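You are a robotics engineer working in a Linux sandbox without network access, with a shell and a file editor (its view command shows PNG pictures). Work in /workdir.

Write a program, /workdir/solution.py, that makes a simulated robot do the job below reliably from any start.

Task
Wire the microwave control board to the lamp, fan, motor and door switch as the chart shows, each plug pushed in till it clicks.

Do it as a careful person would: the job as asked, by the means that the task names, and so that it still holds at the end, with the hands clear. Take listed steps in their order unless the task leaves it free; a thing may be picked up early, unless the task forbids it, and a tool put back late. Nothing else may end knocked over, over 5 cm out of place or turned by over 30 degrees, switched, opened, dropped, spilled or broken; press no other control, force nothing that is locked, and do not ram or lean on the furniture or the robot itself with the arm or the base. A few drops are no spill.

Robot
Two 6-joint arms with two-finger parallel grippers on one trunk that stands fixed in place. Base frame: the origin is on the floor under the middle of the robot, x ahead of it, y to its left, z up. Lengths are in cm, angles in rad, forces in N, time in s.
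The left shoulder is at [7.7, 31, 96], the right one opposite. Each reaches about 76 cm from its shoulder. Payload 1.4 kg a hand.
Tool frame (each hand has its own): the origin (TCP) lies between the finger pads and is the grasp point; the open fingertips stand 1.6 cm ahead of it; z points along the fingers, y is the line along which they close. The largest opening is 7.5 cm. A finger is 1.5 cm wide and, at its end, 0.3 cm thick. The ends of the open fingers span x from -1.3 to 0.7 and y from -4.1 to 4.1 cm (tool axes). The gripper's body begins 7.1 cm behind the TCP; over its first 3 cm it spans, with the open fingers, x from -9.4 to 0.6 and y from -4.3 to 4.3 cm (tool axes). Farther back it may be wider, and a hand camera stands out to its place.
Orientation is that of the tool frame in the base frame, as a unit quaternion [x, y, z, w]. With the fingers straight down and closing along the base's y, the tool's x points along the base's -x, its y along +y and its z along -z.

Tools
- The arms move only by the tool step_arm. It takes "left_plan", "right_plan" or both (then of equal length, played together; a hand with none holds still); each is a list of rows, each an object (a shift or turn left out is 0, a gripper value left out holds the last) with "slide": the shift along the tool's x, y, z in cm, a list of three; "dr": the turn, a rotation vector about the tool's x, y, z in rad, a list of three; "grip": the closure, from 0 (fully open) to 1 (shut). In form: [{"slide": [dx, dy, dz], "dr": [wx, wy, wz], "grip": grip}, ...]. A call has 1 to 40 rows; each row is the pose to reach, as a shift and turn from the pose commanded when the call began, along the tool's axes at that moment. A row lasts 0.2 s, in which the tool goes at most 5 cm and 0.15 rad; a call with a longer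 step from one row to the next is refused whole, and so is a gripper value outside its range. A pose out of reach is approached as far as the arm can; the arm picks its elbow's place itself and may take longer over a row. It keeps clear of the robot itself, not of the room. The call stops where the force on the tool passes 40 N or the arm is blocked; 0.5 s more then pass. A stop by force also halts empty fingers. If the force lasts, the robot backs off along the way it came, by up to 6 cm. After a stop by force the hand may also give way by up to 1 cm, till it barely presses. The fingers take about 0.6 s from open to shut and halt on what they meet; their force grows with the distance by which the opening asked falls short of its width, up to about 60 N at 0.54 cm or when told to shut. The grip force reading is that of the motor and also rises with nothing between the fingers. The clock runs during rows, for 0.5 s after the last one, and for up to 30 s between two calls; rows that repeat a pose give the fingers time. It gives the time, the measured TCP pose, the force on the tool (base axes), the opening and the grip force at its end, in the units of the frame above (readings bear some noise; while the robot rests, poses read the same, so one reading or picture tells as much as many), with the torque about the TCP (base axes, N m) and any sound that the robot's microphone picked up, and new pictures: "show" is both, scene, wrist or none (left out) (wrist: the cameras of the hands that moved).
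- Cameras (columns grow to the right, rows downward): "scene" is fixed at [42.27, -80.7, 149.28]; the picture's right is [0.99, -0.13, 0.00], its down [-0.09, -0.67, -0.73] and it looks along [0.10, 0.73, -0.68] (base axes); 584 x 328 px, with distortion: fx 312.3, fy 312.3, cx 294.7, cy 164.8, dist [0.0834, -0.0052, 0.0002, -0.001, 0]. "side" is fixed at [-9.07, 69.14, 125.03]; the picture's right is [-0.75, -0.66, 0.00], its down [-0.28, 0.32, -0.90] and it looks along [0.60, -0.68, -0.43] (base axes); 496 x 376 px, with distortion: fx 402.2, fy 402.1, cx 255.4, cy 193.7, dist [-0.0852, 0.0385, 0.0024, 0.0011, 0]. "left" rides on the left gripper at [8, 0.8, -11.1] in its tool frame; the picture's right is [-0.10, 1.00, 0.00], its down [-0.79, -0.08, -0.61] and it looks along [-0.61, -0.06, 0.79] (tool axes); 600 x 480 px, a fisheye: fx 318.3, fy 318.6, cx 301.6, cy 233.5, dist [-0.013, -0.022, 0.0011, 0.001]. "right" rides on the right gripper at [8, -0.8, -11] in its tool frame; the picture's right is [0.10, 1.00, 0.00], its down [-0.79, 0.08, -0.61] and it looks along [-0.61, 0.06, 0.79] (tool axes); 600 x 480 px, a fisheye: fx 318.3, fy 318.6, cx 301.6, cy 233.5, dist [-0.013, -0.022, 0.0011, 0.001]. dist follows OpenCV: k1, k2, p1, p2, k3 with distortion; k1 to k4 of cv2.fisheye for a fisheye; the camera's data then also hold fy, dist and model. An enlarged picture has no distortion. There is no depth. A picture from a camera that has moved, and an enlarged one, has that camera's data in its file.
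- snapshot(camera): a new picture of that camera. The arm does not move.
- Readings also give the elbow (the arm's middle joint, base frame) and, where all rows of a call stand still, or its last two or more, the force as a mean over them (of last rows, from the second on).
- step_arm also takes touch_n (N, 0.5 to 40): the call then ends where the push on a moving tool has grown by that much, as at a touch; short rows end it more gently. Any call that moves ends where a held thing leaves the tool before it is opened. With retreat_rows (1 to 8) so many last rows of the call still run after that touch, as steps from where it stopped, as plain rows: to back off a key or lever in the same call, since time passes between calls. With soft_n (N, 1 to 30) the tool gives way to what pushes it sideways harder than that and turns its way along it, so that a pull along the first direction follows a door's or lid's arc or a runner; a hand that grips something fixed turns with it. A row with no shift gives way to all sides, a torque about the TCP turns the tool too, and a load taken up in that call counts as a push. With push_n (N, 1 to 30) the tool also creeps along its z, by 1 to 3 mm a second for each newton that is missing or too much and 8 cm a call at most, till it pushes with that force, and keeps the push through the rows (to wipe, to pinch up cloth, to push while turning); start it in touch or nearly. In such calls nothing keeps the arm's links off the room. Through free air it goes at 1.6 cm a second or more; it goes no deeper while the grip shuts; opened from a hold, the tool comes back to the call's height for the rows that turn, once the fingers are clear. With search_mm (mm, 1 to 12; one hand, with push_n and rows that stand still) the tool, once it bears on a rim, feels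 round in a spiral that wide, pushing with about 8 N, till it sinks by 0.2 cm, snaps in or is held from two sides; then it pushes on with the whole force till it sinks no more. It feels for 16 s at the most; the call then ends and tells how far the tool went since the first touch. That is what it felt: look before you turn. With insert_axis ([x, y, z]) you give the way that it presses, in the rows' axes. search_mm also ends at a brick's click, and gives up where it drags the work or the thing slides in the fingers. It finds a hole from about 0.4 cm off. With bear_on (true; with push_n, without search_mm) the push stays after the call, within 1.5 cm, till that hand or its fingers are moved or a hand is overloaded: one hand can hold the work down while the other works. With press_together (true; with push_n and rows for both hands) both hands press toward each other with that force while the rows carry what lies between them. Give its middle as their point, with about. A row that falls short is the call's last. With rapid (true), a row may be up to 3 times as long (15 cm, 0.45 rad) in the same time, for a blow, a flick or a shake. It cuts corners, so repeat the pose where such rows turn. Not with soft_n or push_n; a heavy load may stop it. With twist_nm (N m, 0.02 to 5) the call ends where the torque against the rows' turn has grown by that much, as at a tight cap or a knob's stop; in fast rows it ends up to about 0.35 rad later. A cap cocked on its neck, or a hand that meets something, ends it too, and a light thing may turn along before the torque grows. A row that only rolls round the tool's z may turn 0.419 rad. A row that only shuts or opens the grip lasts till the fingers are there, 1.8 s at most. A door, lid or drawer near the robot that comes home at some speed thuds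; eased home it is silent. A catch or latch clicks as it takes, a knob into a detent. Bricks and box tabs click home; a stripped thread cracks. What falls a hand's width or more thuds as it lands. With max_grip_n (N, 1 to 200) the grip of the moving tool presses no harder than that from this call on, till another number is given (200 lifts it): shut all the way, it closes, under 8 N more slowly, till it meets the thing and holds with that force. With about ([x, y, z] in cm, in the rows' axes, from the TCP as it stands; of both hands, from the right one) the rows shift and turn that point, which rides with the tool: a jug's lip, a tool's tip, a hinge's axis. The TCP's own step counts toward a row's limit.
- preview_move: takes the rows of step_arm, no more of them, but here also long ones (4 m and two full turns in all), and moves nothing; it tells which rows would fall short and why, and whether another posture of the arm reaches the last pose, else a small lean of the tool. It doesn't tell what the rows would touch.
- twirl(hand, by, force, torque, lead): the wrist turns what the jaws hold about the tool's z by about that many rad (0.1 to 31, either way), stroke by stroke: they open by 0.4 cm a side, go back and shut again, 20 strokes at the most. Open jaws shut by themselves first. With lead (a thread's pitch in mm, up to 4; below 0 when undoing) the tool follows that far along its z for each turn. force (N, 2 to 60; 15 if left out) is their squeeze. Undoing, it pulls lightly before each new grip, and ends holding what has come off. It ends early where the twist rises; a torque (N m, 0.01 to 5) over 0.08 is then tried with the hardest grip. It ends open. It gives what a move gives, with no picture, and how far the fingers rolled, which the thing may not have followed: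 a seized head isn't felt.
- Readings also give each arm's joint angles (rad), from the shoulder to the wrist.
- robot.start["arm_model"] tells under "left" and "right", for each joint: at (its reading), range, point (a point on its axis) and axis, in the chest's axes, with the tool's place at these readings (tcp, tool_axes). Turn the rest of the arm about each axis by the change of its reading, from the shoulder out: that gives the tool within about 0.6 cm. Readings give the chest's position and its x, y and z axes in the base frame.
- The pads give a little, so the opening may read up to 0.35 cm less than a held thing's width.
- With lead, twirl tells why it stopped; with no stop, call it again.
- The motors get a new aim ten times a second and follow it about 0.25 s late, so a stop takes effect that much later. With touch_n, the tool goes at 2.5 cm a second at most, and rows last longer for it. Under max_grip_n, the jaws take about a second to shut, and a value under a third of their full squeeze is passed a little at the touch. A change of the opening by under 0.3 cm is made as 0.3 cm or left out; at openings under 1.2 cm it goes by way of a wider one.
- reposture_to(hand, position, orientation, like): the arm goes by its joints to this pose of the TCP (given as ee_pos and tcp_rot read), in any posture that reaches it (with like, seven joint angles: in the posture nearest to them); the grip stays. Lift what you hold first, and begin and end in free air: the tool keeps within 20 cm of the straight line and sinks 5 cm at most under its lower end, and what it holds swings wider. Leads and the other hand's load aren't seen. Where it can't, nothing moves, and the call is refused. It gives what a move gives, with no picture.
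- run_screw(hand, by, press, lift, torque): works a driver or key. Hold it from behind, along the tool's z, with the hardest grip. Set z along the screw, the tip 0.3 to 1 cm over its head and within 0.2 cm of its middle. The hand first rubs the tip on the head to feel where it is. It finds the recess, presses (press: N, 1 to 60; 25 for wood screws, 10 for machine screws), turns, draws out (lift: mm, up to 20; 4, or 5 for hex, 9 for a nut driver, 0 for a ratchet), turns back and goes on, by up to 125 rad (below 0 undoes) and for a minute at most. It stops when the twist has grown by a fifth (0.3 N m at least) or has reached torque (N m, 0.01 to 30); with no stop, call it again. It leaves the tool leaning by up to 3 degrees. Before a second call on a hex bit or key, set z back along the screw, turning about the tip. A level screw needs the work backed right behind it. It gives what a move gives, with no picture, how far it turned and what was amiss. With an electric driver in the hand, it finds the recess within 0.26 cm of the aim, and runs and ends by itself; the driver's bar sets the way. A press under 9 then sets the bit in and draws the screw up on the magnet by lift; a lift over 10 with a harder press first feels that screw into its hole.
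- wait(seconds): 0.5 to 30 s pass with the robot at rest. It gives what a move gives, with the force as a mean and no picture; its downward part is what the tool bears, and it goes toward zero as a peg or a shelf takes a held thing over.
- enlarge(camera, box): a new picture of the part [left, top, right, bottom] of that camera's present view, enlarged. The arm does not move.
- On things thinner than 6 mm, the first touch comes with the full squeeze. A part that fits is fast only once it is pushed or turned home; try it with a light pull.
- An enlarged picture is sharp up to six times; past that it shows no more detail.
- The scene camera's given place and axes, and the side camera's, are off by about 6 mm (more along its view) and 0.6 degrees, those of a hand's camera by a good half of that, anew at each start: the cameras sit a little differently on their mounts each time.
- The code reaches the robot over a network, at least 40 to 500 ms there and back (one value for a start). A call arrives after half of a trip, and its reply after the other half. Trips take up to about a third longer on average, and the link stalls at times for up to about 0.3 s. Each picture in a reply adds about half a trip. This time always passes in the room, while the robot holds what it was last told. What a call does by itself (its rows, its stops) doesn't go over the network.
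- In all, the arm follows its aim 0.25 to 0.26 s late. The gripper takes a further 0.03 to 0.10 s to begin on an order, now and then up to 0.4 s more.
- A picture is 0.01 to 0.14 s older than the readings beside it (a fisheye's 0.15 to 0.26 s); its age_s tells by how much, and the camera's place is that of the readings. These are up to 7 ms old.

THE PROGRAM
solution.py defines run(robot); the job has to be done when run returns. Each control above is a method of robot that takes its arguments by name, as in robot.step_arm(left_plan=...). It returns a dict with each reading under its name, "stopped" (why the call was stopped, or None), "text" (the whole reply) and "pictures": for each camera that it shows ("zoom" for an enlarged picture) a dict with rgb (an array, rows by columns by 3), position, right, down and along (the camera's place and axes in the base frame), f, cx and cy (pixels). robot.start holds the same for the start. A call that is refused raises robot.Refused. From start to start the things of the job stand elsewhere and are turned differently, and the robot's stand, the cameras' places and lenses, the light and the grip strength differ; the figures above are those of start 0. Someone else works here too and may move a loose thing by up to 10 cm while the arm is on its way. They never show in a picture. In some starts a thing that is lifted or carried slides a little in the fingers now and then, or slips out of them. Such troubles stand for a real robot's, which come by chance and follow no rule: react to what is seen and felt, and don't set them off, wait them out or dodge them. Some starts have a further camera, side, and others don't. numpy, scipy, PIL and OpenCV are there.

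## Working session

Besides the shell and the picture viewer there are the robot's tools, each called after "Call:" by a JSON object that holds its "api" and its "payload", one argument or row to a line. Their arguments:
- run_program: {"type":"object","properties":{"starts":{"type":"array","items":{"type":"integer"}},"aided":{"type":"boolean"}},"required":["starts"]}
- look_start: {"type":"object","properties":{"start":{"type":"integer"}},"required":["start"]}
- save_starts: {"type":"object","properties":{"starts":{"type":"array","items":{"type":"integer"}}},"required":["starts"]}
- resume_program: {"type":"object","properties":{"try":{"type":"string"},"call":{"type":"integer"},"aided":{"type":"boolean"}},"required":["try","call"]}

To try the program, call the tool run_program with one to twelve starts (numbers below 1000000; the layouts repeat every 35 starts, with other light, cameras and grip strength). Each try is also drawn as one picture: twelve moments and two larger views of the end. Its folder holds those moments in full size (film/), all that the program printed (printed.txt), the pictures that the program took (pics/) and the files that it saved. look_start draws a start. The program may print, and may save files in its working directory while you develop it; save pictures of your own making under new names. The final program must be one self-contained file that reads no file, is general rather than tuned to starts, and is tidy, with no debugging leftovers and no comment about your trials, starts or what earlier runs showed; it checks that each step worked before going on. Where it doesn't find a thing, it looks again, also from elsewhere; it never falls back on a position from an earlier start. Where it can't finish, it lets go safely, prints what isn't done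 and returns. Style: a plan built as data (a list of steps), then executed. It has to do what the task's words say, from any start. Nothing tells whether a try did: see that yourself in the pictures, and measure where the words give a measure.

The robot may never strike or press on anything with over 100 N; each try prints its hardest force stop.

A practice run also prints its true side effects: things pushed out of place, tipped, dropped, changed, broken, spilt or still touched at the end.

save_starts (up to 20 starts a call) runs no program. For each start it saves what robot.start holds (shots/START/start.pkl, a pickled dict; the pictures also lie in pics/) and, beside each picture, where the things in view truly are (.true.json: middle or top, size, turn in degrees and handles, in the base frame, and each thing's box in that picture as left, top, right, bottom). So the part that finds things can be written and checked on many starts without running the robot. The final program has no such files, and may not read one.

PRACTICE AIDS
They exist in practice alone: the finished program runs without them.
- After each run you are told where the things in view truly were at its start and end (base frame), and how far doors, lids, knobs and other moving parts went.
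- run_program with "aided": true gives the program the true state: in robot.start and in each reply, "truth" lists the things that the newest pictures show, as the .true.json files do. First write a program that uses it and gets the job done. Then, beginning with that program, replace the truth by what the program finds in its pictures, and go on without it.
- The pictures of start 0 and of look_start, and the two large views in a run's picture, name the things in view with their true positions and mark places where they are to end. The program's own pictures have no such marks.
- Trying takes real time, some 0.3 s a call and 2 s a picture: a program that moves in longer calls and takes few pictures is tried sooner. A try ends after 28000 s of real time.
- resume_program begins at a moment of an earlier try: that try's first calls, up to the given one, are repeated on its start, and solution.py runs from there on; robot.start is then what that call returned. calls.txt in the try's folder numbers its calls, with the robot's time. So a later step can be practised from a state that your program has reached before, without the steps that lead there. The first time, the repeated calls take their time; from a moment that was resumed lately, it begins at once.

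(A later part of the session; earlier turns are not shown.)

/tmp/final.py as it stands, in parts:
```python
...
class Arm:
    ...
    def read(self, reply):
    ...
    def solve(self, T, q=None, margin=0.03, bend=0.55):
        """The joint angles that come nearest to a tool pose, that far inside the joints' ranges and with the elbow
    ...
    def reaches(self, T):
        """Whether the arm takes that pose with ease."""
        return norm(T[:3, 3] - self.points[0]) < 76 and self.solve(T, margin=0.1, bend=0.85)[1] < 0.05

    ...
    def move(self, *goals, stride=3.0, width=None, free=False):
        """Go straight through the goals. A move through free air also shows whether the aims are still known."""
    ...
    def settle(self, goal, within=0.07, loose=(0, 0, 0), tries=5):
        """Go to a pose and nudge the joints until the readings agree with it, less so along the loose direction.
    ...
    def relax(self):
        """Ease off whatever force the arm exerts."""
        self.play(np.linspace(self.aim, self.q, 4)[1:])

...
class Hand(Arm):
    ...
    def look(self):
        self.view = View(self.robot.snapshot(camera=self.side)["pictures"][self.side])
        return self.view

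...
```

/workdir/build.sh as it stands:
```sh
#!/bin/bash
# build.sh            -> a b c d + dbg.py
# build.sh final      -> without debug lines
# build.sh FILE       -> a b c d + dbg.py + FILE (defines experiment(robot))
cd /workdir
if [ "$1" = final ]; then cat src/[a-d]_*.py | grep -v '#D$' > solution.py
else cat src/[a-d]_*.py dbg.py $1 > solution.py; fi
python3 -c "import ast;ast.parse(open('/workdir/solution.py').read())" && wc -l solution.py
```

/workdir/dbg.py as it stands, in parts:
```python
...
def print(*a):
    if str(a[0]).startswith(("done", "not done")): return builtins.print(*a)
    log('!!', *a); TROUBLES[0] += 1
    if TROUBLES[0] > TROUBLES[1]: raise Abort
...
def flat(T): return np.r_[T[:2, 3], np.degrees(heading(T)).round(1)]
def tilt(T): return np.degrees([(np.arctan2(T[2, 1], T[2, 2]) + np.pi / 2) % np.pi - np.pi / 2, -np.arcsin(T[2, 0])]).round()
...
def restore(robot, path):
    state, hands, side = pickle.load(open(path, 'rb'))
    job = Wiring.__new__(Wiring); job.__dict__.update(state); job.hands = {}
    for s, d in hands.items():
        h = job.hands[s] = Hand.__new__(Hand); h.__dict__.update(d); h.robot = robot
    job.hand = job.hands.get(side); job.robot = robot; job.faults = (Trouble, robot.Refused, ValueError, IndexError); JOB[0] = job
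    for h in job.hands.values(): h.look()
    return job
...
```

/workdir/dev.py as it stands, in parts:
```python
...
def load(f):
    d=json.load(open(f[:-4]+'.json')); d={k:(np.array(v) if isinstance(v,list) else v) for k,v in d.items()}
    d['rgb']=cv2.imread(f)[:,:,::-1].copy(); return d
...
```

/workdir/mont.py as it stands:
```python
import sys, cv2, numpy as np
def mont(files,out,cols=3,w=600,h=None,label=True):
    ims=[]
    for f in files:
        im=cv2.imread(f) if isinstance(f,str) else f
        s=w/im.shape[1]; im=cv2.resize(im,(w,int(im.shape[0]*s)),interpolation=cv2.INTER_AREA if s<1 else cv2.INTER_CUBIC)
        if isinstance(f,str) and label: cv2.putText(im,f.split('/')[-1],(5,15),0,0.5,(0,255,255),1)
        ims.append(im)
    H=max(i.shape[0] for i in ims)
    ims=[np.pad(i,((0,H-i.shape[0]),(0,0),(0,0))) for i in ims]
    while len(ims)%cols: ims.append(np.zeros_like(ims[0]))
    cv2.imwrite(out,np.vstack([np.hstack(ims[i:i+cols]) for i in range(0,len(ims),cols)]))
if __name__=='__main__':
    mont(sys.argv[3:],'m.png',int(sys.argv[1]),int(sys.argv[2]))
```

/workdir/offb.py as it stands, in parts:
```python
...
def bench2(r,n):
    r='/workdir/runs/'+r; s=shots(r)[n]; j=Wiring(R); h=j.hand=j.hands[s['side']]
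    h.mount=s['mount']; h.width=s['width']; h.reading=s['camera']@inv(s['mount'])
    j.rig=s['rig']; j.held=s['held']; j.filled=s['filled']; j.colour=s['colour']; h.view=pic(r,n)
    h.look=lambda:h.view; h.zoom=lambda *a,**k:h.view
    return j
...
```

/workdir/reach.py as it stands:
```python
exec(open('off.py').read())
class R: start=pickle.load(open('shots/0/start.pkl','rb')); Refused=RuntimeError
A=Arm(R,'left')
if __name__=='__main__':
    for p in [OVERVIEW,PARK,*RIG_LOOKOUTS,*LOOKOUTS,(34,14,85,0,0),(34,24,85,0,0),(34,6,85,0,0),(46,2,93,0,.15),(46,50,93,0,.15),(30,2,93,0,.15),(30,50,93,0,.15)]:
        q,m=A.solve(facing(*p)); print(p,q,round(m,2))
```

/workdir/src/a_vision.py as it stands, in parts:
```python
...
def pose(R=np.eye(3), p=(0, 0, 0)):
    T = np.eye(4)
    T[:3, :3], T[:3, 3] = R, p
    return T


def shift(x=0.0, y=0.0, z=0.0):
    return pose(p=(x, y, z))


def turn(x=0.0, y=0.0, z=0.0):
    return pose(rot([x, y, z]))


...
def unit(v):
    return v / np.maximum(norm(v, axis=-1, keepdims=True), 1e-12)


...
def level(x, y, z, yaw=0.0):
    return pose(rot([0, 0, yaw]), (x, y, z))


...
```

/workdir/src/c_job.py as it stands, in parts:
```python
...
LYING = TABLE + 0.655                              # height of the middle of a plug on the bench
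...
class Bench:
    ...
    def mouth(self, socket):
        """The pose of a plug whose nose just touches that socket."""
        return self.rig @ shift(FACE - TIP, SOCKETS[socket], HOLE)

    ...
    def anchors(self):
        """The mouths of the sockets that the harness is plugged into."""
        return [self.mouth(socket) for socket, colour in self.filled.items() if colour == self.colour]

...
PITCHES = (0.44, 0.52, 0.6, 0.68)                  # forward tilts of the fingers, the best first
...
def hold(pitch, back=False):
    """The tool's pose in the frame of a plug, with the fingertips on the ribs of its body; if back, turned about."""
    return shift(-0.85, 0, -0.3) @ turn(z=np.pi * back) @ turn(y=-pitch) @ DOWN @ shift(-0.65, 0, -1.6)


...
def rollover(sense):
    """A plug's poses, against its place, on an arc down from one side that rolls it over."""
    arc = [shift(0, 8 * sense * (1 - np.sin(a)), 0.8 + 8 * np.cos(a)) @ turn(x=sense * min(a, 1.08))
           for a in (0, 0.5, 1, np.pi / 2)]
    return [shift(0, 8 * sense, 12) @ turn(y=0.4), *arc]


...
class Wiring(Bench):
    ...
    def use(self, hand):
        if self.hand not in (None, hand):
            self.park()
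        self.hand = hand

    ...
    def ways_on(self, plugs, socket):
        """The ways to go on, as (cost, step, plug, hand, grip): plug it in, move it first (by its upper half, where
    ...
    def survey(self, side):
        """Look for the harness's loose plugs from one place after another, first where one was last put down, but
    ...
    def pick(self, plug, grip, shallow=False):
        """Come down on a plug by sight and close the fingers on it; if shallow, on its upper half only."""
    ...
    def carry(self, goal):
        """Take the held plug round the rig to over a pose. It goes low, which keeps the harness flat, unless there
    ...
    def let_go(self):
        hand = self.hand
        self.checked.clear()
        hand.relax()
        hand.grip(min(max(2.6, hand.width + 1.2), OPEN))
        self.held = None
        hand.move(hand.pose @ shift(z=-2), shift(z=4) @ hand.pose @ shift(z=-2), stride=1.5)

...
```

View /workdir/m.png

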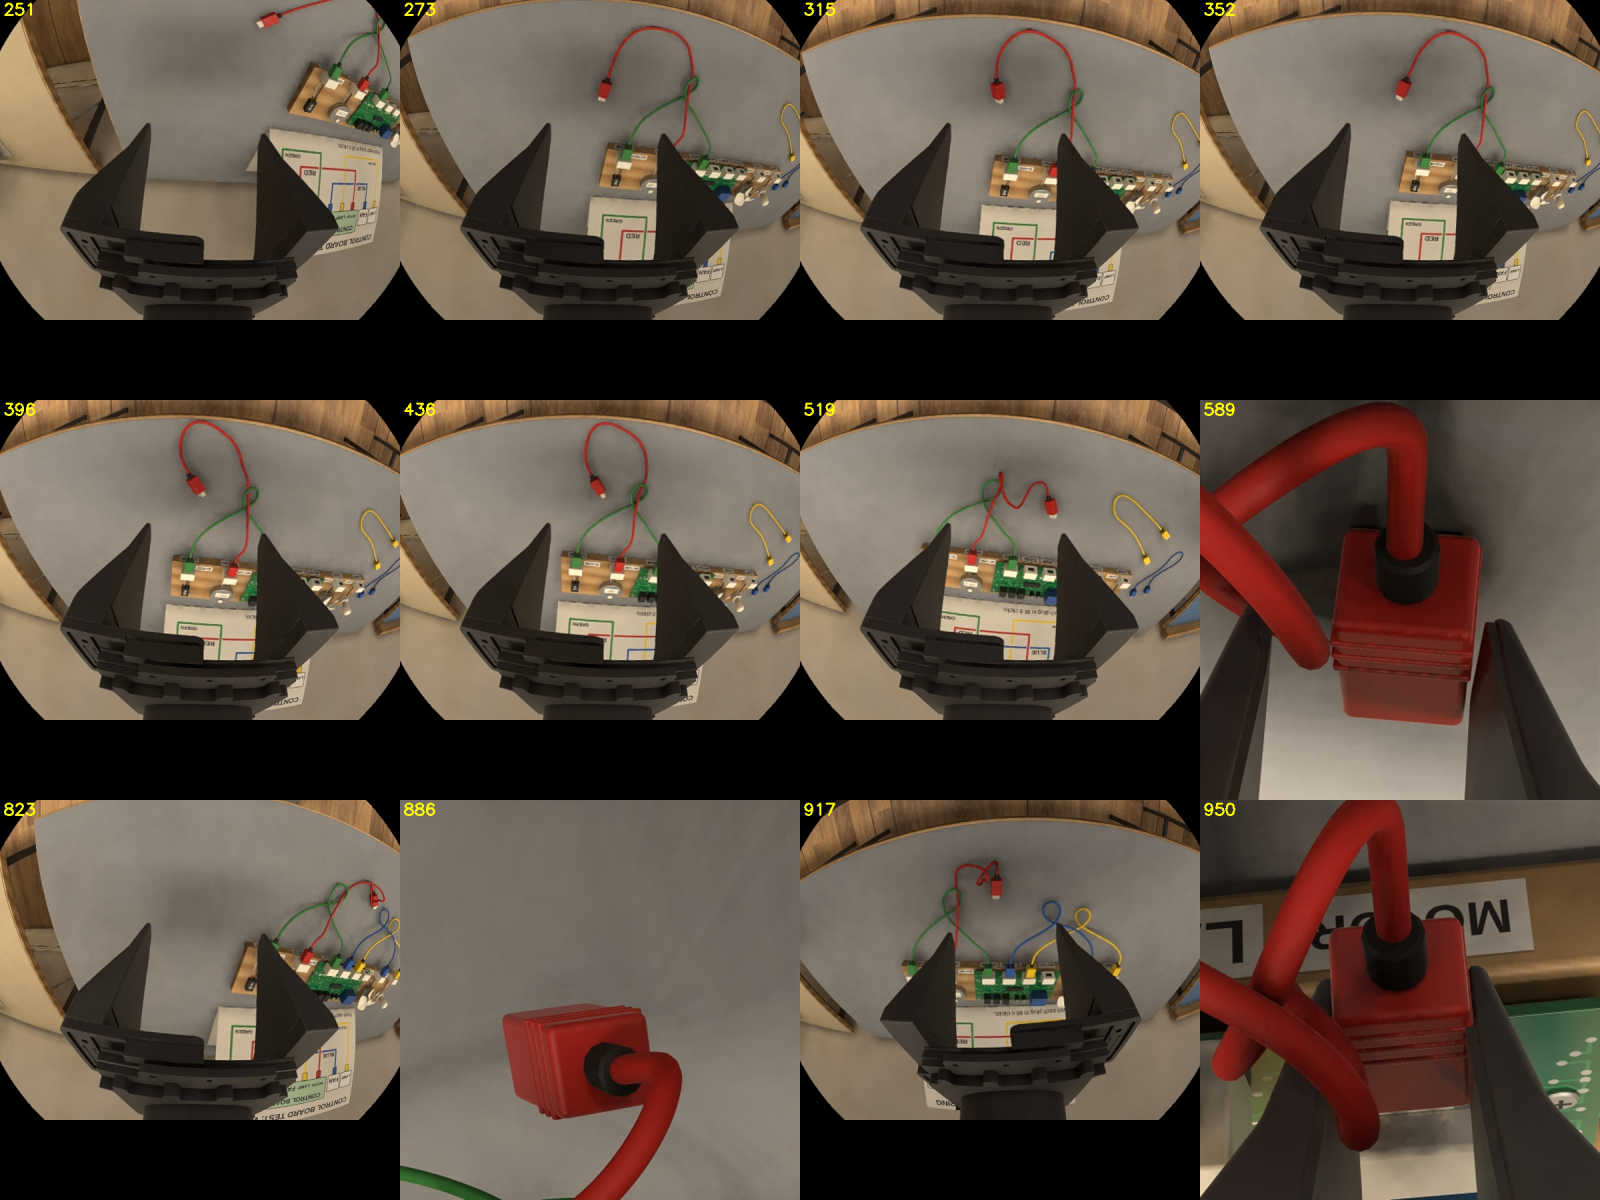

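```bash
cd /workdir && cat offb.py | head -30; cat > t22.py <<'E'
exec(open("offb.py").read())
j=bench2('039_start225',273); L=j.hands['left']; R=j.hands['right']
print(flat(j.rig), L.limits.T, L.tilt, R.tilt)
def ok(h,T,bend,margin=.1): return h.solve(T,margin=margin,bend=bend)[1]<.05
for bend in (.85,.6):
  print('bend',bend,'least y for the left hand; rows x, columns yaw -75..45')
  for x in (34,36,38,40,42,44,46):
    print(x,[min([y for y in range(10,-40,-1) if any(ok(L,level(x,y,LYING,np.radians(a))@hold(p),bend) for p in PITCHES)],default=99) for a in (-75,-50,-25,0,25,45)])
print('right hand at socket 2: least bend'); 
for p in PITCHES: print(p,[R.solve(j.mouth(2)@shift(1)@hold(p),margin=.03,bend=b)[1].round(2) for b in (.85,.7,.55,.3,0.1)], R.solve(j.mouth(2)@shift(1)@hold(p),margin=.03,bend=.1)[0])
E
python3 t22.py
```

```text
exec(open('reach.py').read().split("if __name__")[0])
import time
from mont import mont
def bench2(r,n):
    r='/workdir/runs/'+r; s=shots(r)[n]; j=Wiring(R); h=j.hand=j.hands[s['side']]
    h.mount=s['mount']; h.width=s['width']; h.reading=s['camera']@inv(s['mount'])
    j.rig=s['rig']; j.held=s['held']; j.filled=s['filled']; j.colour=s['colour']; h.view=pic(r,n)
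    h.look=lambda:h.view; h.zoom=lambda *a,**k:h.view
    return j
def mark(j,im,P,c,rad=1):
    for u in j.hand.view.project(apply(inv(j.hand.camera),np.reshape(P,(-1,3)))): cv2.circle(im,tuple(np.round(u*2).astype(int)),rad,c,-1)
[54.44  7.6  -2.5 ] [[-2.58 -1.54  0.03 -1.54  0.03 -2.06]
 [ 3.02  2.06  3.05  1.54  3.11  2.06]] [0. 0. 0.] [0. 0. 0.]
bend 0.85 least y for the left hand; rows x, columns yaw -75..45
34 [-27, -27, -24, -19, -13, -10]
36 [-26, -26, -23, -18, -12, -9]
38 [-25, -25, -23, -18, -11, -8]
40 [-23, -24, -22, -17, -11, -7]
42 [-22, -23, -21, -16, -10, -5]
44 [-20, -21, -19, -15, -9, -4]
46 [-18, -20, -18, -14, -7, -2]
bend 0.6 least y for the left hand; rows x, columns yaw -75..45
34 [-29, -29, -26, -21, -15, -12]
36 [-28, -28, -25, -20, -14, -11]
38 [-27, -27, -24, -19, -13, -10]
40 [-25, -26, -23, -19, -12, -8]
42 [-24, -25, -22, -18, -11, -7]
44 [-22, -23, -21, -17, -10, -6]
46 [-20, -22, -20, -16, -9, -4]
right hand at socket 2: least bend
0.44 [3.32, 2.67, 2.21, 1.83, 2.83] [0.85 1.32 0.5  1.03 1.91 0.84]
0.52 [2.49, 1.85, 1.38, 1.01, 1.61] [0.87 1.32 0.5  0.98 1.98 0.84]
0.6 [1.69, 1.04, 0.58, 0.21, 0.3] [0.89 1.51 0.14 1.11 2.04 0.84]
0.68 [0.91, 0.27, 0.0, 0.0, 0.0] [0.91 1.28 0.62 0.8  2.11 0.83]
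```

```bash
cd /workdir && cat exp_over.py | head -20; cat > exp.py <<'E'
import json
def experiment(robot):
    V = json.load(open('/workdir/variant.json'))
    job = restore(robot, V['state']); job.colour = V['colour']; job.taken, job.laid = [], []; socket = V['socket']
    MAXCALLS[0] = 400
    def state(tag):
        plugs = job.survey(V['side']); A = job.anchors()[0]
        builtins.print(tag, [(flat(inv(A) @ p).round().tolist(), tilt(p).tolist()) for p in plugs])
        return plugs
    plugs = state('before')
    for x, y, yaw, sense, shallow in V['lays']:
        if not plugs: break
        plug = plugs[0]; job.taken.append(plug)
        ways = [w for w in job.ways_on(plugs, socket) if w[1] in ('move', 'lift')]
        place = job.anchors()[0] @ shift(x, y) @ turn(z=np.radians(yaw)); place[2, 3] = LYING
        ways = [w for w in ways if w[3].reaches(place @ hold(*w[4]))] or ways
        _, step, plug, hand, grip = min(ways, key=lambda w: w[0])
        job.use(hand); job.pick(plug, grip, bool(shallow))
        stage = rollover(sense) if sense else [shift(-5, 0, 5), shift(-2, 0, 2), shift(z=0.1)]
        if sense and shallow: stage[-1] = shift(z=-0.45) @ stage[-1]
        first, *way, down = [place @ T @ inv(job.held) for T in stage]
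        job.carry(first @ job.held); hand.move(*way, down, stride=2.0); hand.settle(down, 0.25)
        job.laid.append(place); hand.look()
        if sense and shallow:
            hand.relax(); hand.grip(2.2); job.held = None; hand.look()
            away = shift(*(-2.5 * unit(hand.pose[:3, 2] * (1, 1, 0)))) @ hand.pose
            hand.move(away, shift(z=4) @ away, stride=1.0); hand.look()
        else: job.let_go()
        plugs = state(f'after {x, y, yaw, sense, shallow}')
E
./build.sh exp.py; ls runs/039_start232/state* runs/039_start233/state* | tr '\n' ' '
echo '{"state":"/workdir/runs/039_start232/state_088_connect.pkl","colour":"yellow","socket":3,"side":"left","lays":[[-6,16,50,0,0],[-8,-15,-50,0,0]]}' > variant.json
```

```text
def experiment(robot):
    job = Wiring(robot)
    for side in ("right", "left"):
        job.prepare(side); here = job.overlook(side)
        log('OVER', side, here, [job.pinned(c) for c in here], [job.draped(c) for c in here], job.uppermost(here, 2.2))
    job.park()
1816 solution.py
runs/039_start232/state_036_connect.pkl runs/039_start232/state_088_connect.pkl runs/039_start233/state_033_connect.pkl runs/039_start233/state_074_connect.pkl runs/039_start233/state_144_connect.pkl runs/039_start233/state_191_connect.pkl runs/039_start233/state_330_connect.pkl runs/039_start233/state_371_connect.pkl runs/039_start233/state_435_connect.pkl runs/039_start233/state_499_connect.pkl runs/039_start233/state_541_connect.pkl runs/039_start233/state_544_connect.pkl runs/039_start233/state_547_connect.pkl runs/039_start233/state_550_connect.pkl runs/039_start233/state_553_connect.pkl runs/039_start233/state_556_connect.pkl runs/039_start233/state_560_connect.pkl runs/039_start233/state_563_connect.pkl 
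```

Call:
{"api": "resume_program", "payload": {
  "try": "039_start232",
  "call": 88
}}

```text
start 232: the program ran to its end; ended at 225 s after 77 calls; force stops 0; side effects: none; picture: runs/040_start232/film.png
truly, at the start (base frame, cm): yellow harness lead middle [54.1, 23.8, 74.2]; yellow harness plug middle [62.9, 29.9, 74.6], turned -68.0 degrees; yellow harness plug middle [64.7, 25.4, 74.6], turned -68.0 degrees; blue harness lead middle [44.1, 38.7, 74.2]; blue harness plug middle [54.8, 38.0, 74.6], turned -107.0 degrees; blue harness plug middle [53.5, 33.4, 74.6], turned -107.0 degrees; red harness lead middle [65.2, -39.2, 74.3]; red harness plug middle [74.3, -32.8, 74.6], turned -90.0 degrees; red harness plug middle [74.3, -37.6, 74.6], turned -90.0 degrees; green harness lead middle [56.1, -32.2, 74.2]; green harness plug middle [67.2, -32.1, 74.6], turned -115.0 degrees; green harness plug middle [65.2, -36.4, 74.7], turned -115.0 degrees
truly, at the end (base frame, cm): yellow harness lead middle [40.7, 11.2, 76.4]; yellow harness plug middle [46.5, 14.7, 77.6], turned -91.0 degrees; yellow harness plug middle [39.0, 1.2, 74.8], turned 134.0 degrees; blue harness lead middle [44.1, 38.7, 74.2]; blue harness plug middle [54.8, 38.0, 74.6], turned -107.0 degrees; blue harness plug middle [53.5, 33.4, 74.6], turned -107.0 degrees; red harness lead middle [47.9, -51.5, 74.3]; red harness plug middle [58.3, -45.7, 74.6], turned -91.0 degrees; red harness plug middle [56.7, -52.0, 74.6], turned -92.0 degrees; green harness lead middle [56.1, -32.2, 74.2]; green harness plug middle [67.2, -32.1, 74.6], turned -115.0 degrees; green harness plug middle [65.2, -36.4, 74.6], turned -115.0 degrees; test rig middle [52.7, -5.9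, 77.6], turned -91.0 degrees; wiring chart middle [76.6, -4.7, 87.3], turned -83.0 degrees
before [([20.0, 10.0, 16.0], [-89.0, 4.0])]
after (-6, 16, 50, 0, 0) [([-7.0, 17.0, 56.0], [11.0, -0.0])]
after (-8, -15, -50, 0, 0) [([-6.0, -14.0, -44.0], [89.0, 4.0])]
in 1 calls 77 troubles 0
```

```bash
cd /workdir && ls && cat build.sh && wc -l src/*.py && cat src/d_plan.py
```

```text
armx.py
ba0.py
ba1.py
ba2.py
build.sh
cal1.py
cross.py
dbg.py
dev.py
dev2.py
e1.py
e2.py
e26.py
e3.py
e30.py
e31.py
e32.py
e33.py
e34.py
e35.py
e4.py
e5.py
e6.py
e7.py
e8.py
e9.py
ecommon.py
ed.py
edit1.py
edit10.py
edit10b.py
edit11.py
edit12.py
edit2.py
edit3.py
edit4.py
edit5.py
edit6.py
edit7.py
edit8.py
edit9.py
exp.py
exp_over.py
fits.pkl
ins.sh
kin.py
lay.py
lg.sh
m.png
m1.png
m2.png
maps.py
mont.py
names.py
off.py
offb.py
old
ov.py
pics
pin.py
pv.py
rch.py
reach.py
rigs.pkl
rigs.py
rigs2.py
runs
second.pkl
shots
solution.py
src
st1.py
start0
t1.py
t10.py
t11.py
t12.py
t13.py
t14.py
t15.py
t16.py
t17.py
t18.py
t19.py
t2.py
t20.py
t21.py
t22.py
t3.py
t4.py
t5.py
t6.py
t7.py
t8.py
t9.py
tip_006_start13_left.png
tip_006_start13_right.png
tip_006_start1_left.png
tip_006_start1_right.png
variant.json
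vis.py
x1.py
x2.py
x_common.py
#!/bin/bash
# build.sh            -> a b c d + dbg.py
# build.sh final      -> without debug lines
# build.sh FILE       -> a b c d + dbg.py + FILE (defines experiment(robot))
cd /workdir
if [ "$1" = final ]; then cat src/[a-d]_*.py | grep -v '#D$' > solution.py
else cat src/[a-d]_*.py dbg.py $1 > solution.py; fi
python3 -c "import ast;ast.parse(open('/workdir/solution.py').read())" && wc -l solution.py
  466 src/a_vision.py
  264 src/b_hand.py
  942 src/c_job.py
   39 src/d_plan.py
 1711 total


# ---------------------------------------------------------------- the plan

# Each harness on the chart, with the socket of its part and its socket on the board.
CHART = dict(yellow=(0, 3), blue=(1, 4), red=(6, 2), green=(7, 5))
SURVEY = [(name, dict(side=side)) for side in ("right", "left") for name in ("prepare", "untangle")]


def wiring_plan(job):
    """The steps that wire the board and then go over the sockets, again if anything had to be touched. The side whose
    hand has the longer way goes first, while the bench in front of the rig is free, and on each side the nearer harness."""
    first = "right" if job.rig[1, 3] > 0 else "left"
    found = {colour: job.found.get(colour, ("left" if CHART[colour][0] < 4 else "right", 99)) for colour in CHART}
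    steps = []
    for colour in sorted(CHART, key=lambda colour: (found[colour][0] != first, found[colour][1])):
        plugs = [dict(colour=colour, socket=socket, side=found[colour][0]) for socket in CHART[colour]]
        steps += [("bring", plugs[0]), ("connect", plugs[0]), ("connect", plugs[1])]
    connections = [step for step in steps if step[0] == "connect"]
    return steps + 3 * sorted(connections, key=lambda step: step[1]["socket"], reverse=first == "left")


def execute(job, steps):
    for name, arguments in steps:
        try:
            getattr(job, name)(**arguments)
        except job.faults as fault:
            print(f"step failed ({name}): {fault}")


def run(robot):
    job = Wiring(robot)
    execute(job, SURVEY)
    if job.rig is not None:
        execute(job, wiring_plan(job))
    execute(job, [("park", {})])
    missing = [f"the {colour} plug in socket {socket + 1} from the left"
               for colour, sockets in CHART.items() for socket in sockets if socket not in job.done]
    print("not done: " + ", ".join(missing) if missing else "done: all eight plugs are home")
```

```bash
cd /workdir && sed -n 1,420p src/c_job.py
```

```text
# ---------------------------------------------------------------- looking

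LYING = TABLE + 0.655                              # height of the middle of a plug on the bench
HOME = 0.75                                        # how deep a plug's nose goes into its socket


def around(plug, margin=0.0):
    """The corners of a box round a plug."""
    return apply(plug, block((-2.9 - margin, 2.3 + margin), both(1.5 + margin), both(1)))


class Bench:
    """What the hand at work has seen of the rig and the harnesses."""

    def __init__(self, robot):
        self.hands = {side: Hand(robot, side) for side in ("left", "right")}
        self.hand = None                           # the hand at work
        self.rig = None
        self.colour = None                         # of the harness being worked on
        self.held = None                           # the pose of its plug in the tool frame
        self.skin = 0                              # how that plug looked when its pose was last known well
        self.filled = {}                           # the colour of the plug that stands in each socket
        self.spots, self.leads = {}, {}            # by colour: where loose plugs lie, and points along the lead

    def mouth(self, socket):
        """The pose of a plug whose nose just touches that socket."""
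        return self.rig @ shift(FACE - TIP, SOCKETS[socket], HOLE)

    def hidden(self, X):
        """Which points in the camera's frame lie behind the gripper, the held plug or one in a socket."""
        plugs = [inv(self.hand.camera) @ self.mouth(socket) @ shift(HOME) for socket in self.filled]
        plugs += [] if self.held is None else [inv(self.hand.mount) @ self.held]
        return np.any([self.hand.hidden(X), *(PLUG_HULL.covers(T, X) for T in plugs)], axis=0)

    def in_the_open(self, places):
        """Which places are on the bench, with nothing known between them and the camera."""
        back = inv(self.hand.camera)
        X = apply(back, places)
        return ((places[:, 0] > 26) & (places[:, 0] < 82) & (np.abs(places[:, 1]) < 66)
                & ~self.hidden(X) & ~RIG.covers(back @ self.rig, X))

    def see_rig(self):
        """Take a picture and find the rig in it afresh: where it was, near there or anywhere. Tells whether it was seen."""
        hand, view, T, merit = self.hand, self.hand.look(), None, 0.0
        nearby = [level(x, y, 0, yaw) for x, y in ((0, 0), (2, 0), (-2, 0), (0, 2), (0, -2))
                  for yaw in np.linspace(-0.12, 0.12, 5)]
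        for offsets in ([shift()], nearby) if self.rig is not None else ():
            guesses = [inv(hand.camera) @ self.rig @ offset for offset in offsets]
            for guess in best_pose(RIG, view, guesses, 0.1, self.hidden)[:3]:
                found = fit([(RIG, view)], guess, (2, 2, 2, 0.1, 0.1, 0.1), self.hidden, reaches=(7, 5, 4, 3, 2))
                T, merit = found if found[1] > merit + 0.04 else (T, merit)
            if merit > 0.55:
                break
        first = merit #D
        found = find_rig(view, hand.camera, self.hidden) if merit < 0.5 else (T, merit)
        T, merit = found if found[1] > merit + 0.08 else (T, merit)
        unmoved = merit and self.rig is not None and norm(untwist(inv(self.rig) @ hand.camera @ T) * WEIGHTS) < 3
        if merit < (0.33 if unmoved else 0.45) or (hand.camera @ T)[2, 2] < 0.98:
            log('  no rig', round(first, 2), round(merit, 2)) #D
            return False
        self.rig = hand.learn(T, TABLE)
        log('  rig', flat(self.rig), round(first, 2), round(merit, 2), np.degrees(hand.tilt[:2]), round(hand.rise, 2)) #D
        return True

    def places_of(self, view, colour, z=TABLE + 0.2):
        """Where at that height the pixels of that colour lie. In a wide picture a lead is thin, and so pale."""
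        v, u = np.nonzero(view.mask(colour, 0.5 if view.lens is None else 0.27))
        return on_plane(self.hand.camera, view.ray(np.c_[u, v][::1 + len(u) // 8000]), z)

    def see_bench(self):
        """Take a picture and find the rig, the loose plugs and the leads in it."""
        self.see_rig()
        for colour in COLOURS:
            spots = np.reshape(thick_spots(self.hand.view, self.hand.camera, colour, LYING), (-1, 3))
            places = thinned(self.places_of(self.hand.view, colour), 0.5)
            self.spots[colour], self.leads[colour] = spots[self.in_the_open(spots)], places[self.in_the_open(places)]

    def ends(self, colour):
        """Where the plugs of a loose harness lie."""
        spots = self.spots[colour][:2]
        return spots[norm(spots - spots[:1], axis=1) < 28]

    def loose_lead(self, colour):
        """The points of a harness that are seen to hang together with its loose plugs."""
        return self.leads[colour][trace(self.leads[colour], self.ends(colour)) < LEAD]

    def lost_at_rig(self, colour):
        """Whether the lead of a loose harness is not seen whole, but ends at the rig's outline."""
        back, lead, plugs = inv(self.hand.camera), self.loose_lead(colour), self.ends(colour)
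        along = trace(lead[cdist(lead, plugs).min(axis=1, initial=99) > 2.5], plugs[:1], 1.3)
        steps = 0.7 * np.r_[np.eye(3)[:2], -np.eye(3)[:2]]
        return (along[along < LEAD].max(initial=0) < 0.7 * LEAD
                and any(RIG.covers(back @ self.rig, apply(back, lead + step)).any() for step in steps))

    def draped(self, colour):
        """Whether the lead of a loose harness lies on top of the rig's near end."""
        if not self.lost_at_rig(colour):
            return False
        top = self.rig @ shift(FACE + 1.5, self.hand.sign * SOCKETS[0], 4.8)
        places = self.places_of(self.hand.zoom(apply(top, block(both(4), both(6), both(0)))), colour, top[2, 3])
        return sum((np.abs(inv(top) @ T)[:2, 3] < (2.5, 5)).all() for T in thin_stretches(places)) > 1

    def pinned(self, colour):
        """Whether a loose harness runs under the rig."""
        return self.lost_at_rig(colour) and not self.draped(colour)

    def lies_in(self, colour, rig):
        """Whether a loose harness lies in the place of the rig at that pose, or behind it."""
        x, y, _ = apply(inv(rig), self.loose_lead(colour)).T
        return ((x > FACE - 1) & (np.abs(y) < END + 1)).sum() > 2

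    def uppermost(self, colours, near):
        """Of two loose harnesses that cross, the upper one; of two that don't, the one whose lead lies that near the
        other's plug. None if all lie apart."""
        leads = {colour: self.loose_lead(colour) for colour in colours}
        for a, b in combinations(colours, 2):
            at_plug = {a: gap(leads[a], self.ends(b)), b: gap(leads[b], self.ends(a))}
            if gap(leads[a], leads[b]) < 0.7 or min(at_plug.values()) < near:
                spans = cdist(leads[a], leads[b]).min(axis=1)
                view = self.hand.zoom(leads[a][spans < spans.min() + 3])
                fine = {colour: thinned(self.places_of(view, colour), 0.12) for colour in (a, b)}
                under = {a: passes_under(fine[a], fine[b]), b: passes_under(fine[b], fine[a])}
                log('  entangled', under, at_plug) #D
                return min((a, b), key=lambda colour: (under[colour], at_plug[colour]))
        return None

    def stretches_from(self, ends):
        """Poses along the harness's lead that head for the nearest of these ends, with how far along the lead each
        lies from it and how much room the other leads and the rest of this one leave there. None lies near an end
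        that is plugged in."""
        lead, stretches = self.leads[self.colour], []
        along, free = trace(lead, ends), trace(lead, [anchor[:3, 3] for anchor in self.anchors()], 1.3) > 11
        for T in thin_stretches(self.places_of(self.hand.view, self.colour)):
            if gap(T[:3, 3], lead[(along < LEAD) & free]) < 0.5:
                behind, here, ahead = along[cdist(apply(T, np.outer((-1, 0, 1), (1, 0, 0))), lead).argmin(axis=1)]
                room = gap(T[:3, 3], np.r_[self.other_leads(), lead[np.abs(along - here) > 4]])
                stretches.append((T @ turn(z=np.pi * (ahead > behind)), here, room))
        return stretches

    def anchors(self):
        """The mouths of the sockets that the harness is plugged into."""
        return [self.mouth(socket) for socket, colour in self.filled.items() if colour == self.colour]

    def other_leads(self):
        """Points on the bench where the other harnesses lie, or over which they hang from their sockets."""
        return np.concatenate([self.tails() * (1, 1, 0) + (0, 0, TABLE),
                               *(points for colour, points in self.leads.items() if colour != self.colour)])

    def tails(self):
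        """Points along the plugs that are in and the start of their leads."""
        tail = [(-x, 0, -x * x / 40) for x in range(7)]
        return np.reshape([apply(self.mouth(socket), tail) for socket in self.filled], (-1, 3))

    def crowding(self, plug):
        """Whether something lies where the fingers would close on a plug, and whether another lead runs over it."""
        back, points = inv(self.hand.camera), np.concatenate(list(self.leads.values()))
        x, y, _ = apply(inv(upright(plug)), points[~PLUG_HULL.covers(back @ plug, apply(back, points))]).T
        beside = (np.abs(x + 0.4) < 1.6) & (np.abs(np.abs(y) - 1.6) < 0.6)
        x, y, _ = apply(inv(upright(plug)), self.other_leads()).T
        return beside.sum() > 2, ((np.abs(x - 0.3) < 2) & (np.abs(y) < 0.5)).sum() > 1

    def see_plugs(self):
        """The poses of the harness's plugs that lie on the bench in the newest picture."""
        hand, plugs = self.hand, []
        for spot in self.spots[self.colour][:4]:
            view = hand.zoom(around(level(*spot)))
            T, merit = find_plug(view, hand.camera, self.colour, spot, hand.hidden)
            log('  spot', spot, round(merit, 2), show(hand.camera @ T) if merit else '') #D
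            if merit > 0.5:
                plug = pose((hand.camera @ T)[:3, :3], on_plane(hand.camera, unit(T[:3, 3]), LYING))
                if all(apart(plug, other) > 1.2 for other in plugs):
                    plugs.append(plug)
            if len(plugs) == 2 - len(self.anchors()):
                break
        return plugs

    def see_plug(self, view, plug, sway, spread):
        """Fit a plug near that pose in an enlarged picture. Gives its pose in the camera and the fit's merit."""
        hand, model = self.hand, PLUGS[self.colour]
        T = best_pose(model, view, [inv(hand.camera) @ plug], sway, hand.hidden, 8)[0]
        return fit([(model, view)], T, spread, hand.hidden)

    def see_held(self, view):
        """Find how the plug lies in the fingers: as before, unless the picture clearly shows otherwise."""
        hand, before = self.hand, self.skin
        T, self.skin = inv(hand.mount) @ self.held, plug_skin(view, inv(hand.mount) @ self.held)
        self.merit = 'same' #D
        if np.sum(before * self.skin) > 0.85:
            return
        T, merit = fit([(PLUGS[self.colour], view)], T, [0.02] * 3 + [0.001] * 3, hand.hidden, reaches=(3, 2))
        guesses = [self.held @ shift(-0.85) @ turn(y=slope) @ shift(0.85) for slope in (0, 0.2, -0.2, 0.4, -0.4)]
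        moved = max((self.see_plug(view, hand.pose @ guess, 0.04, (0.3, 0.3, 0.3, 0.02, 0.05, 0.02))
                     for guess in guesses[:1 if merit > 0.7 else 5]), key=lambda item: item[1])
        self.merit = f'{merit:.2f}/{moved[1]:.2f}' #D
        if moved[1] > merit + 0.12:
            T, merit = moved
        if merit < 0.6: dbg(view, [(PLUGS[self.colour], T)], 'plug', hand.hidden) #D
        if merit < 0.42 or hand.width < 1.0:
            raise Trouble("the plug is not well between the fingers")
        self.held, self.skin = hand.mount @ T, plug_skin(view, T) * (merit > 0.85)

    def zoom_socket(self, socket, plug):
        return self.hand.zoom(np.r_[around(plug), apply(self.mouth(socket), [[3, -2, 1], [3, 2, 1]])])

    def refine_rig(self, view):
        """Fit the rig to the newest wide picture and to an enlarged one together."""
        hand = self.hand
        T, _ = fit([(RIG, hand.view), (RIG_CLOSE, view)], inv(hand.camera) @ self.rig, (2, 2, 2, 0.1, 0.1, 0.1),
                   self.hidden, reaches=(3, 2, 2))
        self.rig = hand.learn(T, TABLE)
        self.rig_merit = _ #D

    def nose(self, socket):
        """The held plug's nose against the middle of that socket's front: depth, aside and up, then its turn."""
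        return untwist(shift(-TIP) @ inv(self.mouth(socket)) @ self.hand.pose @ self.held @ shift(TIP))

    def see_nose(self, socket, known=None):
        """See the held plug and the socket in one enlarged picture. Their range comes from a wide picture as well,
        or from knowing that one coordinate of the nose is zero: x when it touches, z when it is in the hole."""
        hand = self.hand
        if known is None and not self.see_rig():
            raise Trouble("the rig is out of sight")
        view = self.zoom_socket(socket, hand.pose @ self.held)
        self.see_held(view)
        if known is None:
            self.refine_rig(view)
            free, merit = self.nose(socket), self.rig_merit #D
        else:
            T = best_pose(RIG_CLOSE, view, [inv(hand.camera) @ self.rig], 0.04, self.hidden, 6)[0]
            T, merit = fit([(RIG_CLOSE, view)], T, (0.3, 0.3, 0.3, 0.002, 0.002, 0.002), self.hidden)
            if merit < 0.4:
                return self.see_nose(socket)
            self.rig = hand.learn(T, TABLE)
            free = self.nose(socket) #D
            if abs(self.nose(socket)[known]) > 0.8:
                return self.see_nose(socket)
            ray = np.array([TIP, 0, 0]) - (inv(self.mouth(socket)) @ hand.camera)[:3, 3]
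            self.rig = hand.learn(T @ shift(*ray * self.nose(socket)[known] / ray[known]), TABLE, 0)
        dbg(view, [(RIG_CLOSE, inv(hand.camera) @ self.rig), (PLUGS[self.colour], inv(hand.mount) @ self.held)], 'sock', self.hidden) #D
        log('  nose', known, show(twist(self.nose(socket))), round(free[0], 2), round(merit, 2), self.merit, 'held', show(hold(self.pitch) @ self.held)[[0, 2, 4]], truth(self, socket)) #D
        return self.nose(socket)

    def see_socket(self, socket):
        """How deep a plug of the harness stands in that socket: None if there is none, nan if it can't be told."""
        hand, plug = self.hand, self.mouth(socket) @ shift(HOME - 0.2)
        view = self.zoom_socket(socket, plug)
        body = np.stack(np.meshgrid(np.arange(-1.2, 0.5, 0.2), (-0.4, 0, 0.4), 0.6), axis=-1).reshape(-1, 3)
        painted = sample(view.mask(self.colour), view.project(apply(inv(hand.camera) @ plug, body))[None]).mean()
        if painted < 0.4:
            log('  socket', socket, 'empty', round(painted, 2), truth(self, socket)) #D
            return None
        self.refine_rig(view)
        plug = self.mouth(socket) @ shift(HOME - 0.2)
        T, merit = self.see_plug(view, plug, 0.03, (0.3, 0.3, 0.3, 0.01, 0.01, 0.01))
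        depth, aside, _ = apply(inv(self.mouth(socket)), on_plane(hand.camera, unit(T[:3, 3]), TABLE + HOLE))
        dbg(view, [(RIG_CLOSE, inv(hand.camera) @ self.rig), (PLUGS[self.colour], T)], 'seat', self.hidden) #D
        log('  socket', socket, round(depth, 2), round(aside, 2), 'painted', round(painted, 2), 'merit', round(merit, 2), round(self.rig_merit, 2), truth(self, socket)) #D
        return depth if merit > 0.35 and abs(aside) < 0.3 and depth < HOME + 0.35 else np.nan


# ---------------------------------------------------------------- handling

# Places for a hand on its own side, as (x, y, z, yaw, pitch).
PARK = (28, 45, 97, 0, 0)
RIG_LOOKOUTS = ((40, 12, 93, 0, 0.45), (42, 4, 98, 0, 0.35), (38, 20, 97, -0.3, 0.4), (36, 8, 90, 0, 0.5))
OVERVIEW = (37, 34, 105, 0, 0.28)
LOOKOUTS = ((44, 34, 97, 0, 0.35), (36, 24, 95, 0, 0), (50, 44, 95, 0.1, 0.5), (38, 4, 95, 0, 0.1),
            (52, 24, 95, -0.1, 0.3), (36, 48, 95, 0, 0))

PITCHES = (0.44, 0.52, 0.6, 0.68)                  # forward tilts of the fingers, the best first
GRIPS = [(pitch, back) for back in (False, True) for pitch in (*PITCHES, 0.15)]
LOW, HIGH = TABLE + 2.8, TABLE + 6.3               # a plug is carried over loose plugs, or over those that are in
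GAPE = 3.2                                         # the opening with which the fingers come down round a plug
FLAT = 1.3                                         # the opening reads more on a plug's width, less on its height
SWING = 0.29                                       # the turn that takes an end of the rig off a lead
PULSES = (25, 28, 31, 31, 34, 34, 37, 40)          # N


def hold(pitch, back=False):
    """The tool's pose in the frame of a plug, with the fingertips on the ribs of its body; if back, turned about."""
    return shift(-0.85, 0, -0.3) @ turn(z=np.pi * back) @ turn(y=-pitch) @ DOWN @ shift(-0.65, 0, -1.6)


def seat(plug):
    """The frame in which to grip a plug: level, or tilted with it as far as the fingers can follow."""
    roll = (np.arctan2(plug[2, 1], plug[2, 2]) + np.pi / 2) % np.pi - np.pi / 2
    roll -= np.pi / 2 * np.sign(roll) * on_side(plug)
    slope = np.clip(-np.arcsin(plug[2, 0]), -0.2, 0.5)
    return upright(plug) @ turn(y=slope * (abs(slope) > 0.1)) @ turn(x=roll * (abs(roll) > 0.1))


def on_side(plug):
    return abs(plug[2, 1]) > 1.2 * abs(plug[2, 2])


def pinch(pitch):
    """The tool's pose in the frame of a stretch of lead, with the fingertips on the bench."""
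    return shift(0.85, 0, 0.1) @ hold(pitch)


def rollover(sense):
    """A plug's poses, against its place, on an arc down from one side that rolls it over."""
    arc = [shift(0, 8 * sense * (1 - np.sin(a)), 0.8 + 8 * np.cos(a)) @ turn(x=sense * min(a, 1.08))
           for a in (0, 0.5, 1, np.pi / 2)]
    return [shift(0, 8 * sense, 12) @ turn(y=0.4), *arc]


def leash(span, height):
    """How far along the bench a lead of that span reaches from that height."""
    return np.sqrt(max(span ** 2 - height ** 2, 4))


def trailed(plug, way, span):
    """The track of a plug on the bench while its lead is drawn along a way at that span from it."""
    track = []
    for *top, z in way:
        plug = top + unit(plug - top) * min(norm(plug - top), leash(span, z - TABLE))
        track.append((*plug, LYING))
    return np.array(track)


def off_rig(rig, points):
    """How far points lie outside the rig at that pose."""
    return RIG.distance(apply(inv(rig), points))


def other_side(side):
    return "right" if side == "left" else "left"


def hand_balls(sign):
    """The fingers, the room between them, the gripper's body and the camera as balls (x, y, z, radius) in the tool frame."""
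    finger = ((0.25, 0.15, 1.2, 0.4), (0, 0.3, 0, 0.6), (-1, 0.3, 0, 0.5), (-0.3, 0.7, -2.5, 1.1), (-3, 0.7, -2.5, 1),
              (-1, 1.2, -5, 1.7), (-5, 1.2, -5, 1.7), (-1, 1, -9, 2.4), (-7, 1, -9, 2.4))
    return np.array([(x, side * (GAPE / 2 + y), z, r) for side in (-1, 1) for x, y, z, r in finger]
                    + [(0.25, 0, 1.2, 0.4), (-0.5, 0, -1, 1.2), (-2.5, 0, -2.5, 1.2), (8.8, 0.9 * sign, -12.1, 2.3),
                       (5, 0, -12.1, 1), (0, 0, -15, 4.5), (0, 0, -22, 4.5)])


class Wiring(Bench):
    """The steps of the job."""

    def __init__(self, robot):
        super().__init__(robot)
        self.faults = (Trouble, robot.Refused, ValueError, IndexError, cv2.error)
        self.found = {}                            # on which side each harness lay, and how hard it is to get at
        self.taken, self.laid = [], []             # where the plug in work was taken from and put down so far
        self.setbacks = 0                          # how many steps have failed in a row
        self.tried, self.clicked = set(), set()    # the sockets that a plug was set on, and those where it clicked
        self.done, self.checked = set(), set()     # those in order when last seen, and since anything was touched

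    def use(self, hand):
        if self.hand not in (None, hand):
            self.park()
        self.hand = hand

    def go(self, x, y, z, yaw, pitch):
        """Take the open hand to a place on its own side, well above the bench."""
        hand = self.hand
        rise = [shift(z=86 - hand.pose[2, 3]) @ hand.pose] if hand.pose[2, 3] < 83 else []
        hand.move(*rise, facing(x, y * hand.sign, z, yaw * hand.sign, pitch), stride=4.0, width=OPEN, free=True)

    def park(self):
        self.go(*PARK)

    def prepare(self, side):
        """Calibrate a hand's camera on its fingertips and its readings on the rig."""
        self.use(self.hands[side])
        for y in (14, 24, 6):
            self.go(34, y, 85, 0, 0)
            self.hand.look()
            if self.hand.calibrate():
                break
        self.seek_rig()

    def seek_rig(self):
        for lookout in RIG_LOOKOUTS:
            self.go(*lookout)
            if self.see_rig():
                return
        raise Trouble(f"the {self.hand.side} hand doesn't find the rig")

    def overlook(self, side):
        """Look over the bench on that side. Gives the harnesses that lie loose there."""
        self.use(self.hands[side])
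        if self.rig is None:
            self.seek_rig()
        self.go(*OVERVIEW)
        self.see_bench()
        return [colour for colour in COLOURS
                if colour not in self.filled.values() and (self.spots[colour][:1, 1] * self.hand.sign > 0).any()]

    def remoteness(self, colour, spot):
        """How far a loose harness's farther plug lies behind a pose and beside it, taken together."""
        return np.abs(apply(inv(spot), self.ends(colour))[:, :2]).sum(axis=1).max()

    def handy(self, colour):
        """Whether the hand at work could take both plugs of a loose harness as they lie."""
        x, y, _ = self.ends(colour).mean(axis=0) - self.loose_lead(colour).mean(axis=0)
        plugs = [level(*spot, np.arctan2(y, x)) for spot in self.ends(colour)]
        return all(any(self.suits(self.hand, plug @ hold(pitch), plug) for pitch in PITCHES[:3]) for plug in plugs)

    def untangle(self, side):
        """Lay the harnesses on that side clear of each other and of the rig. If the rig stands on one, it is swung
        off for so long."""
        here, home, moved = self.overlook(side), self.rig, []
        pinned = any(self.pinned(colour) for colour in here)
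        try:
            if pinned:
                self.turn_rig(side, heading(home) + self.hand.sign * SWING)
                here = self.overlook(side)
            while len(moved) < 4:
                queue = [self.uppermost(here, 1.2 if moved else 2.2), *(c for c in here if pinned and self.lies_in(c, home))]
                self.colour = next((colour for colour in queue if colour and moved.count(colour) < 2 + pinned), None)
                if self.colour is None:
                    break
                moved.append(self.colour)
                self.attempt(self.hoist, home, 10)
```

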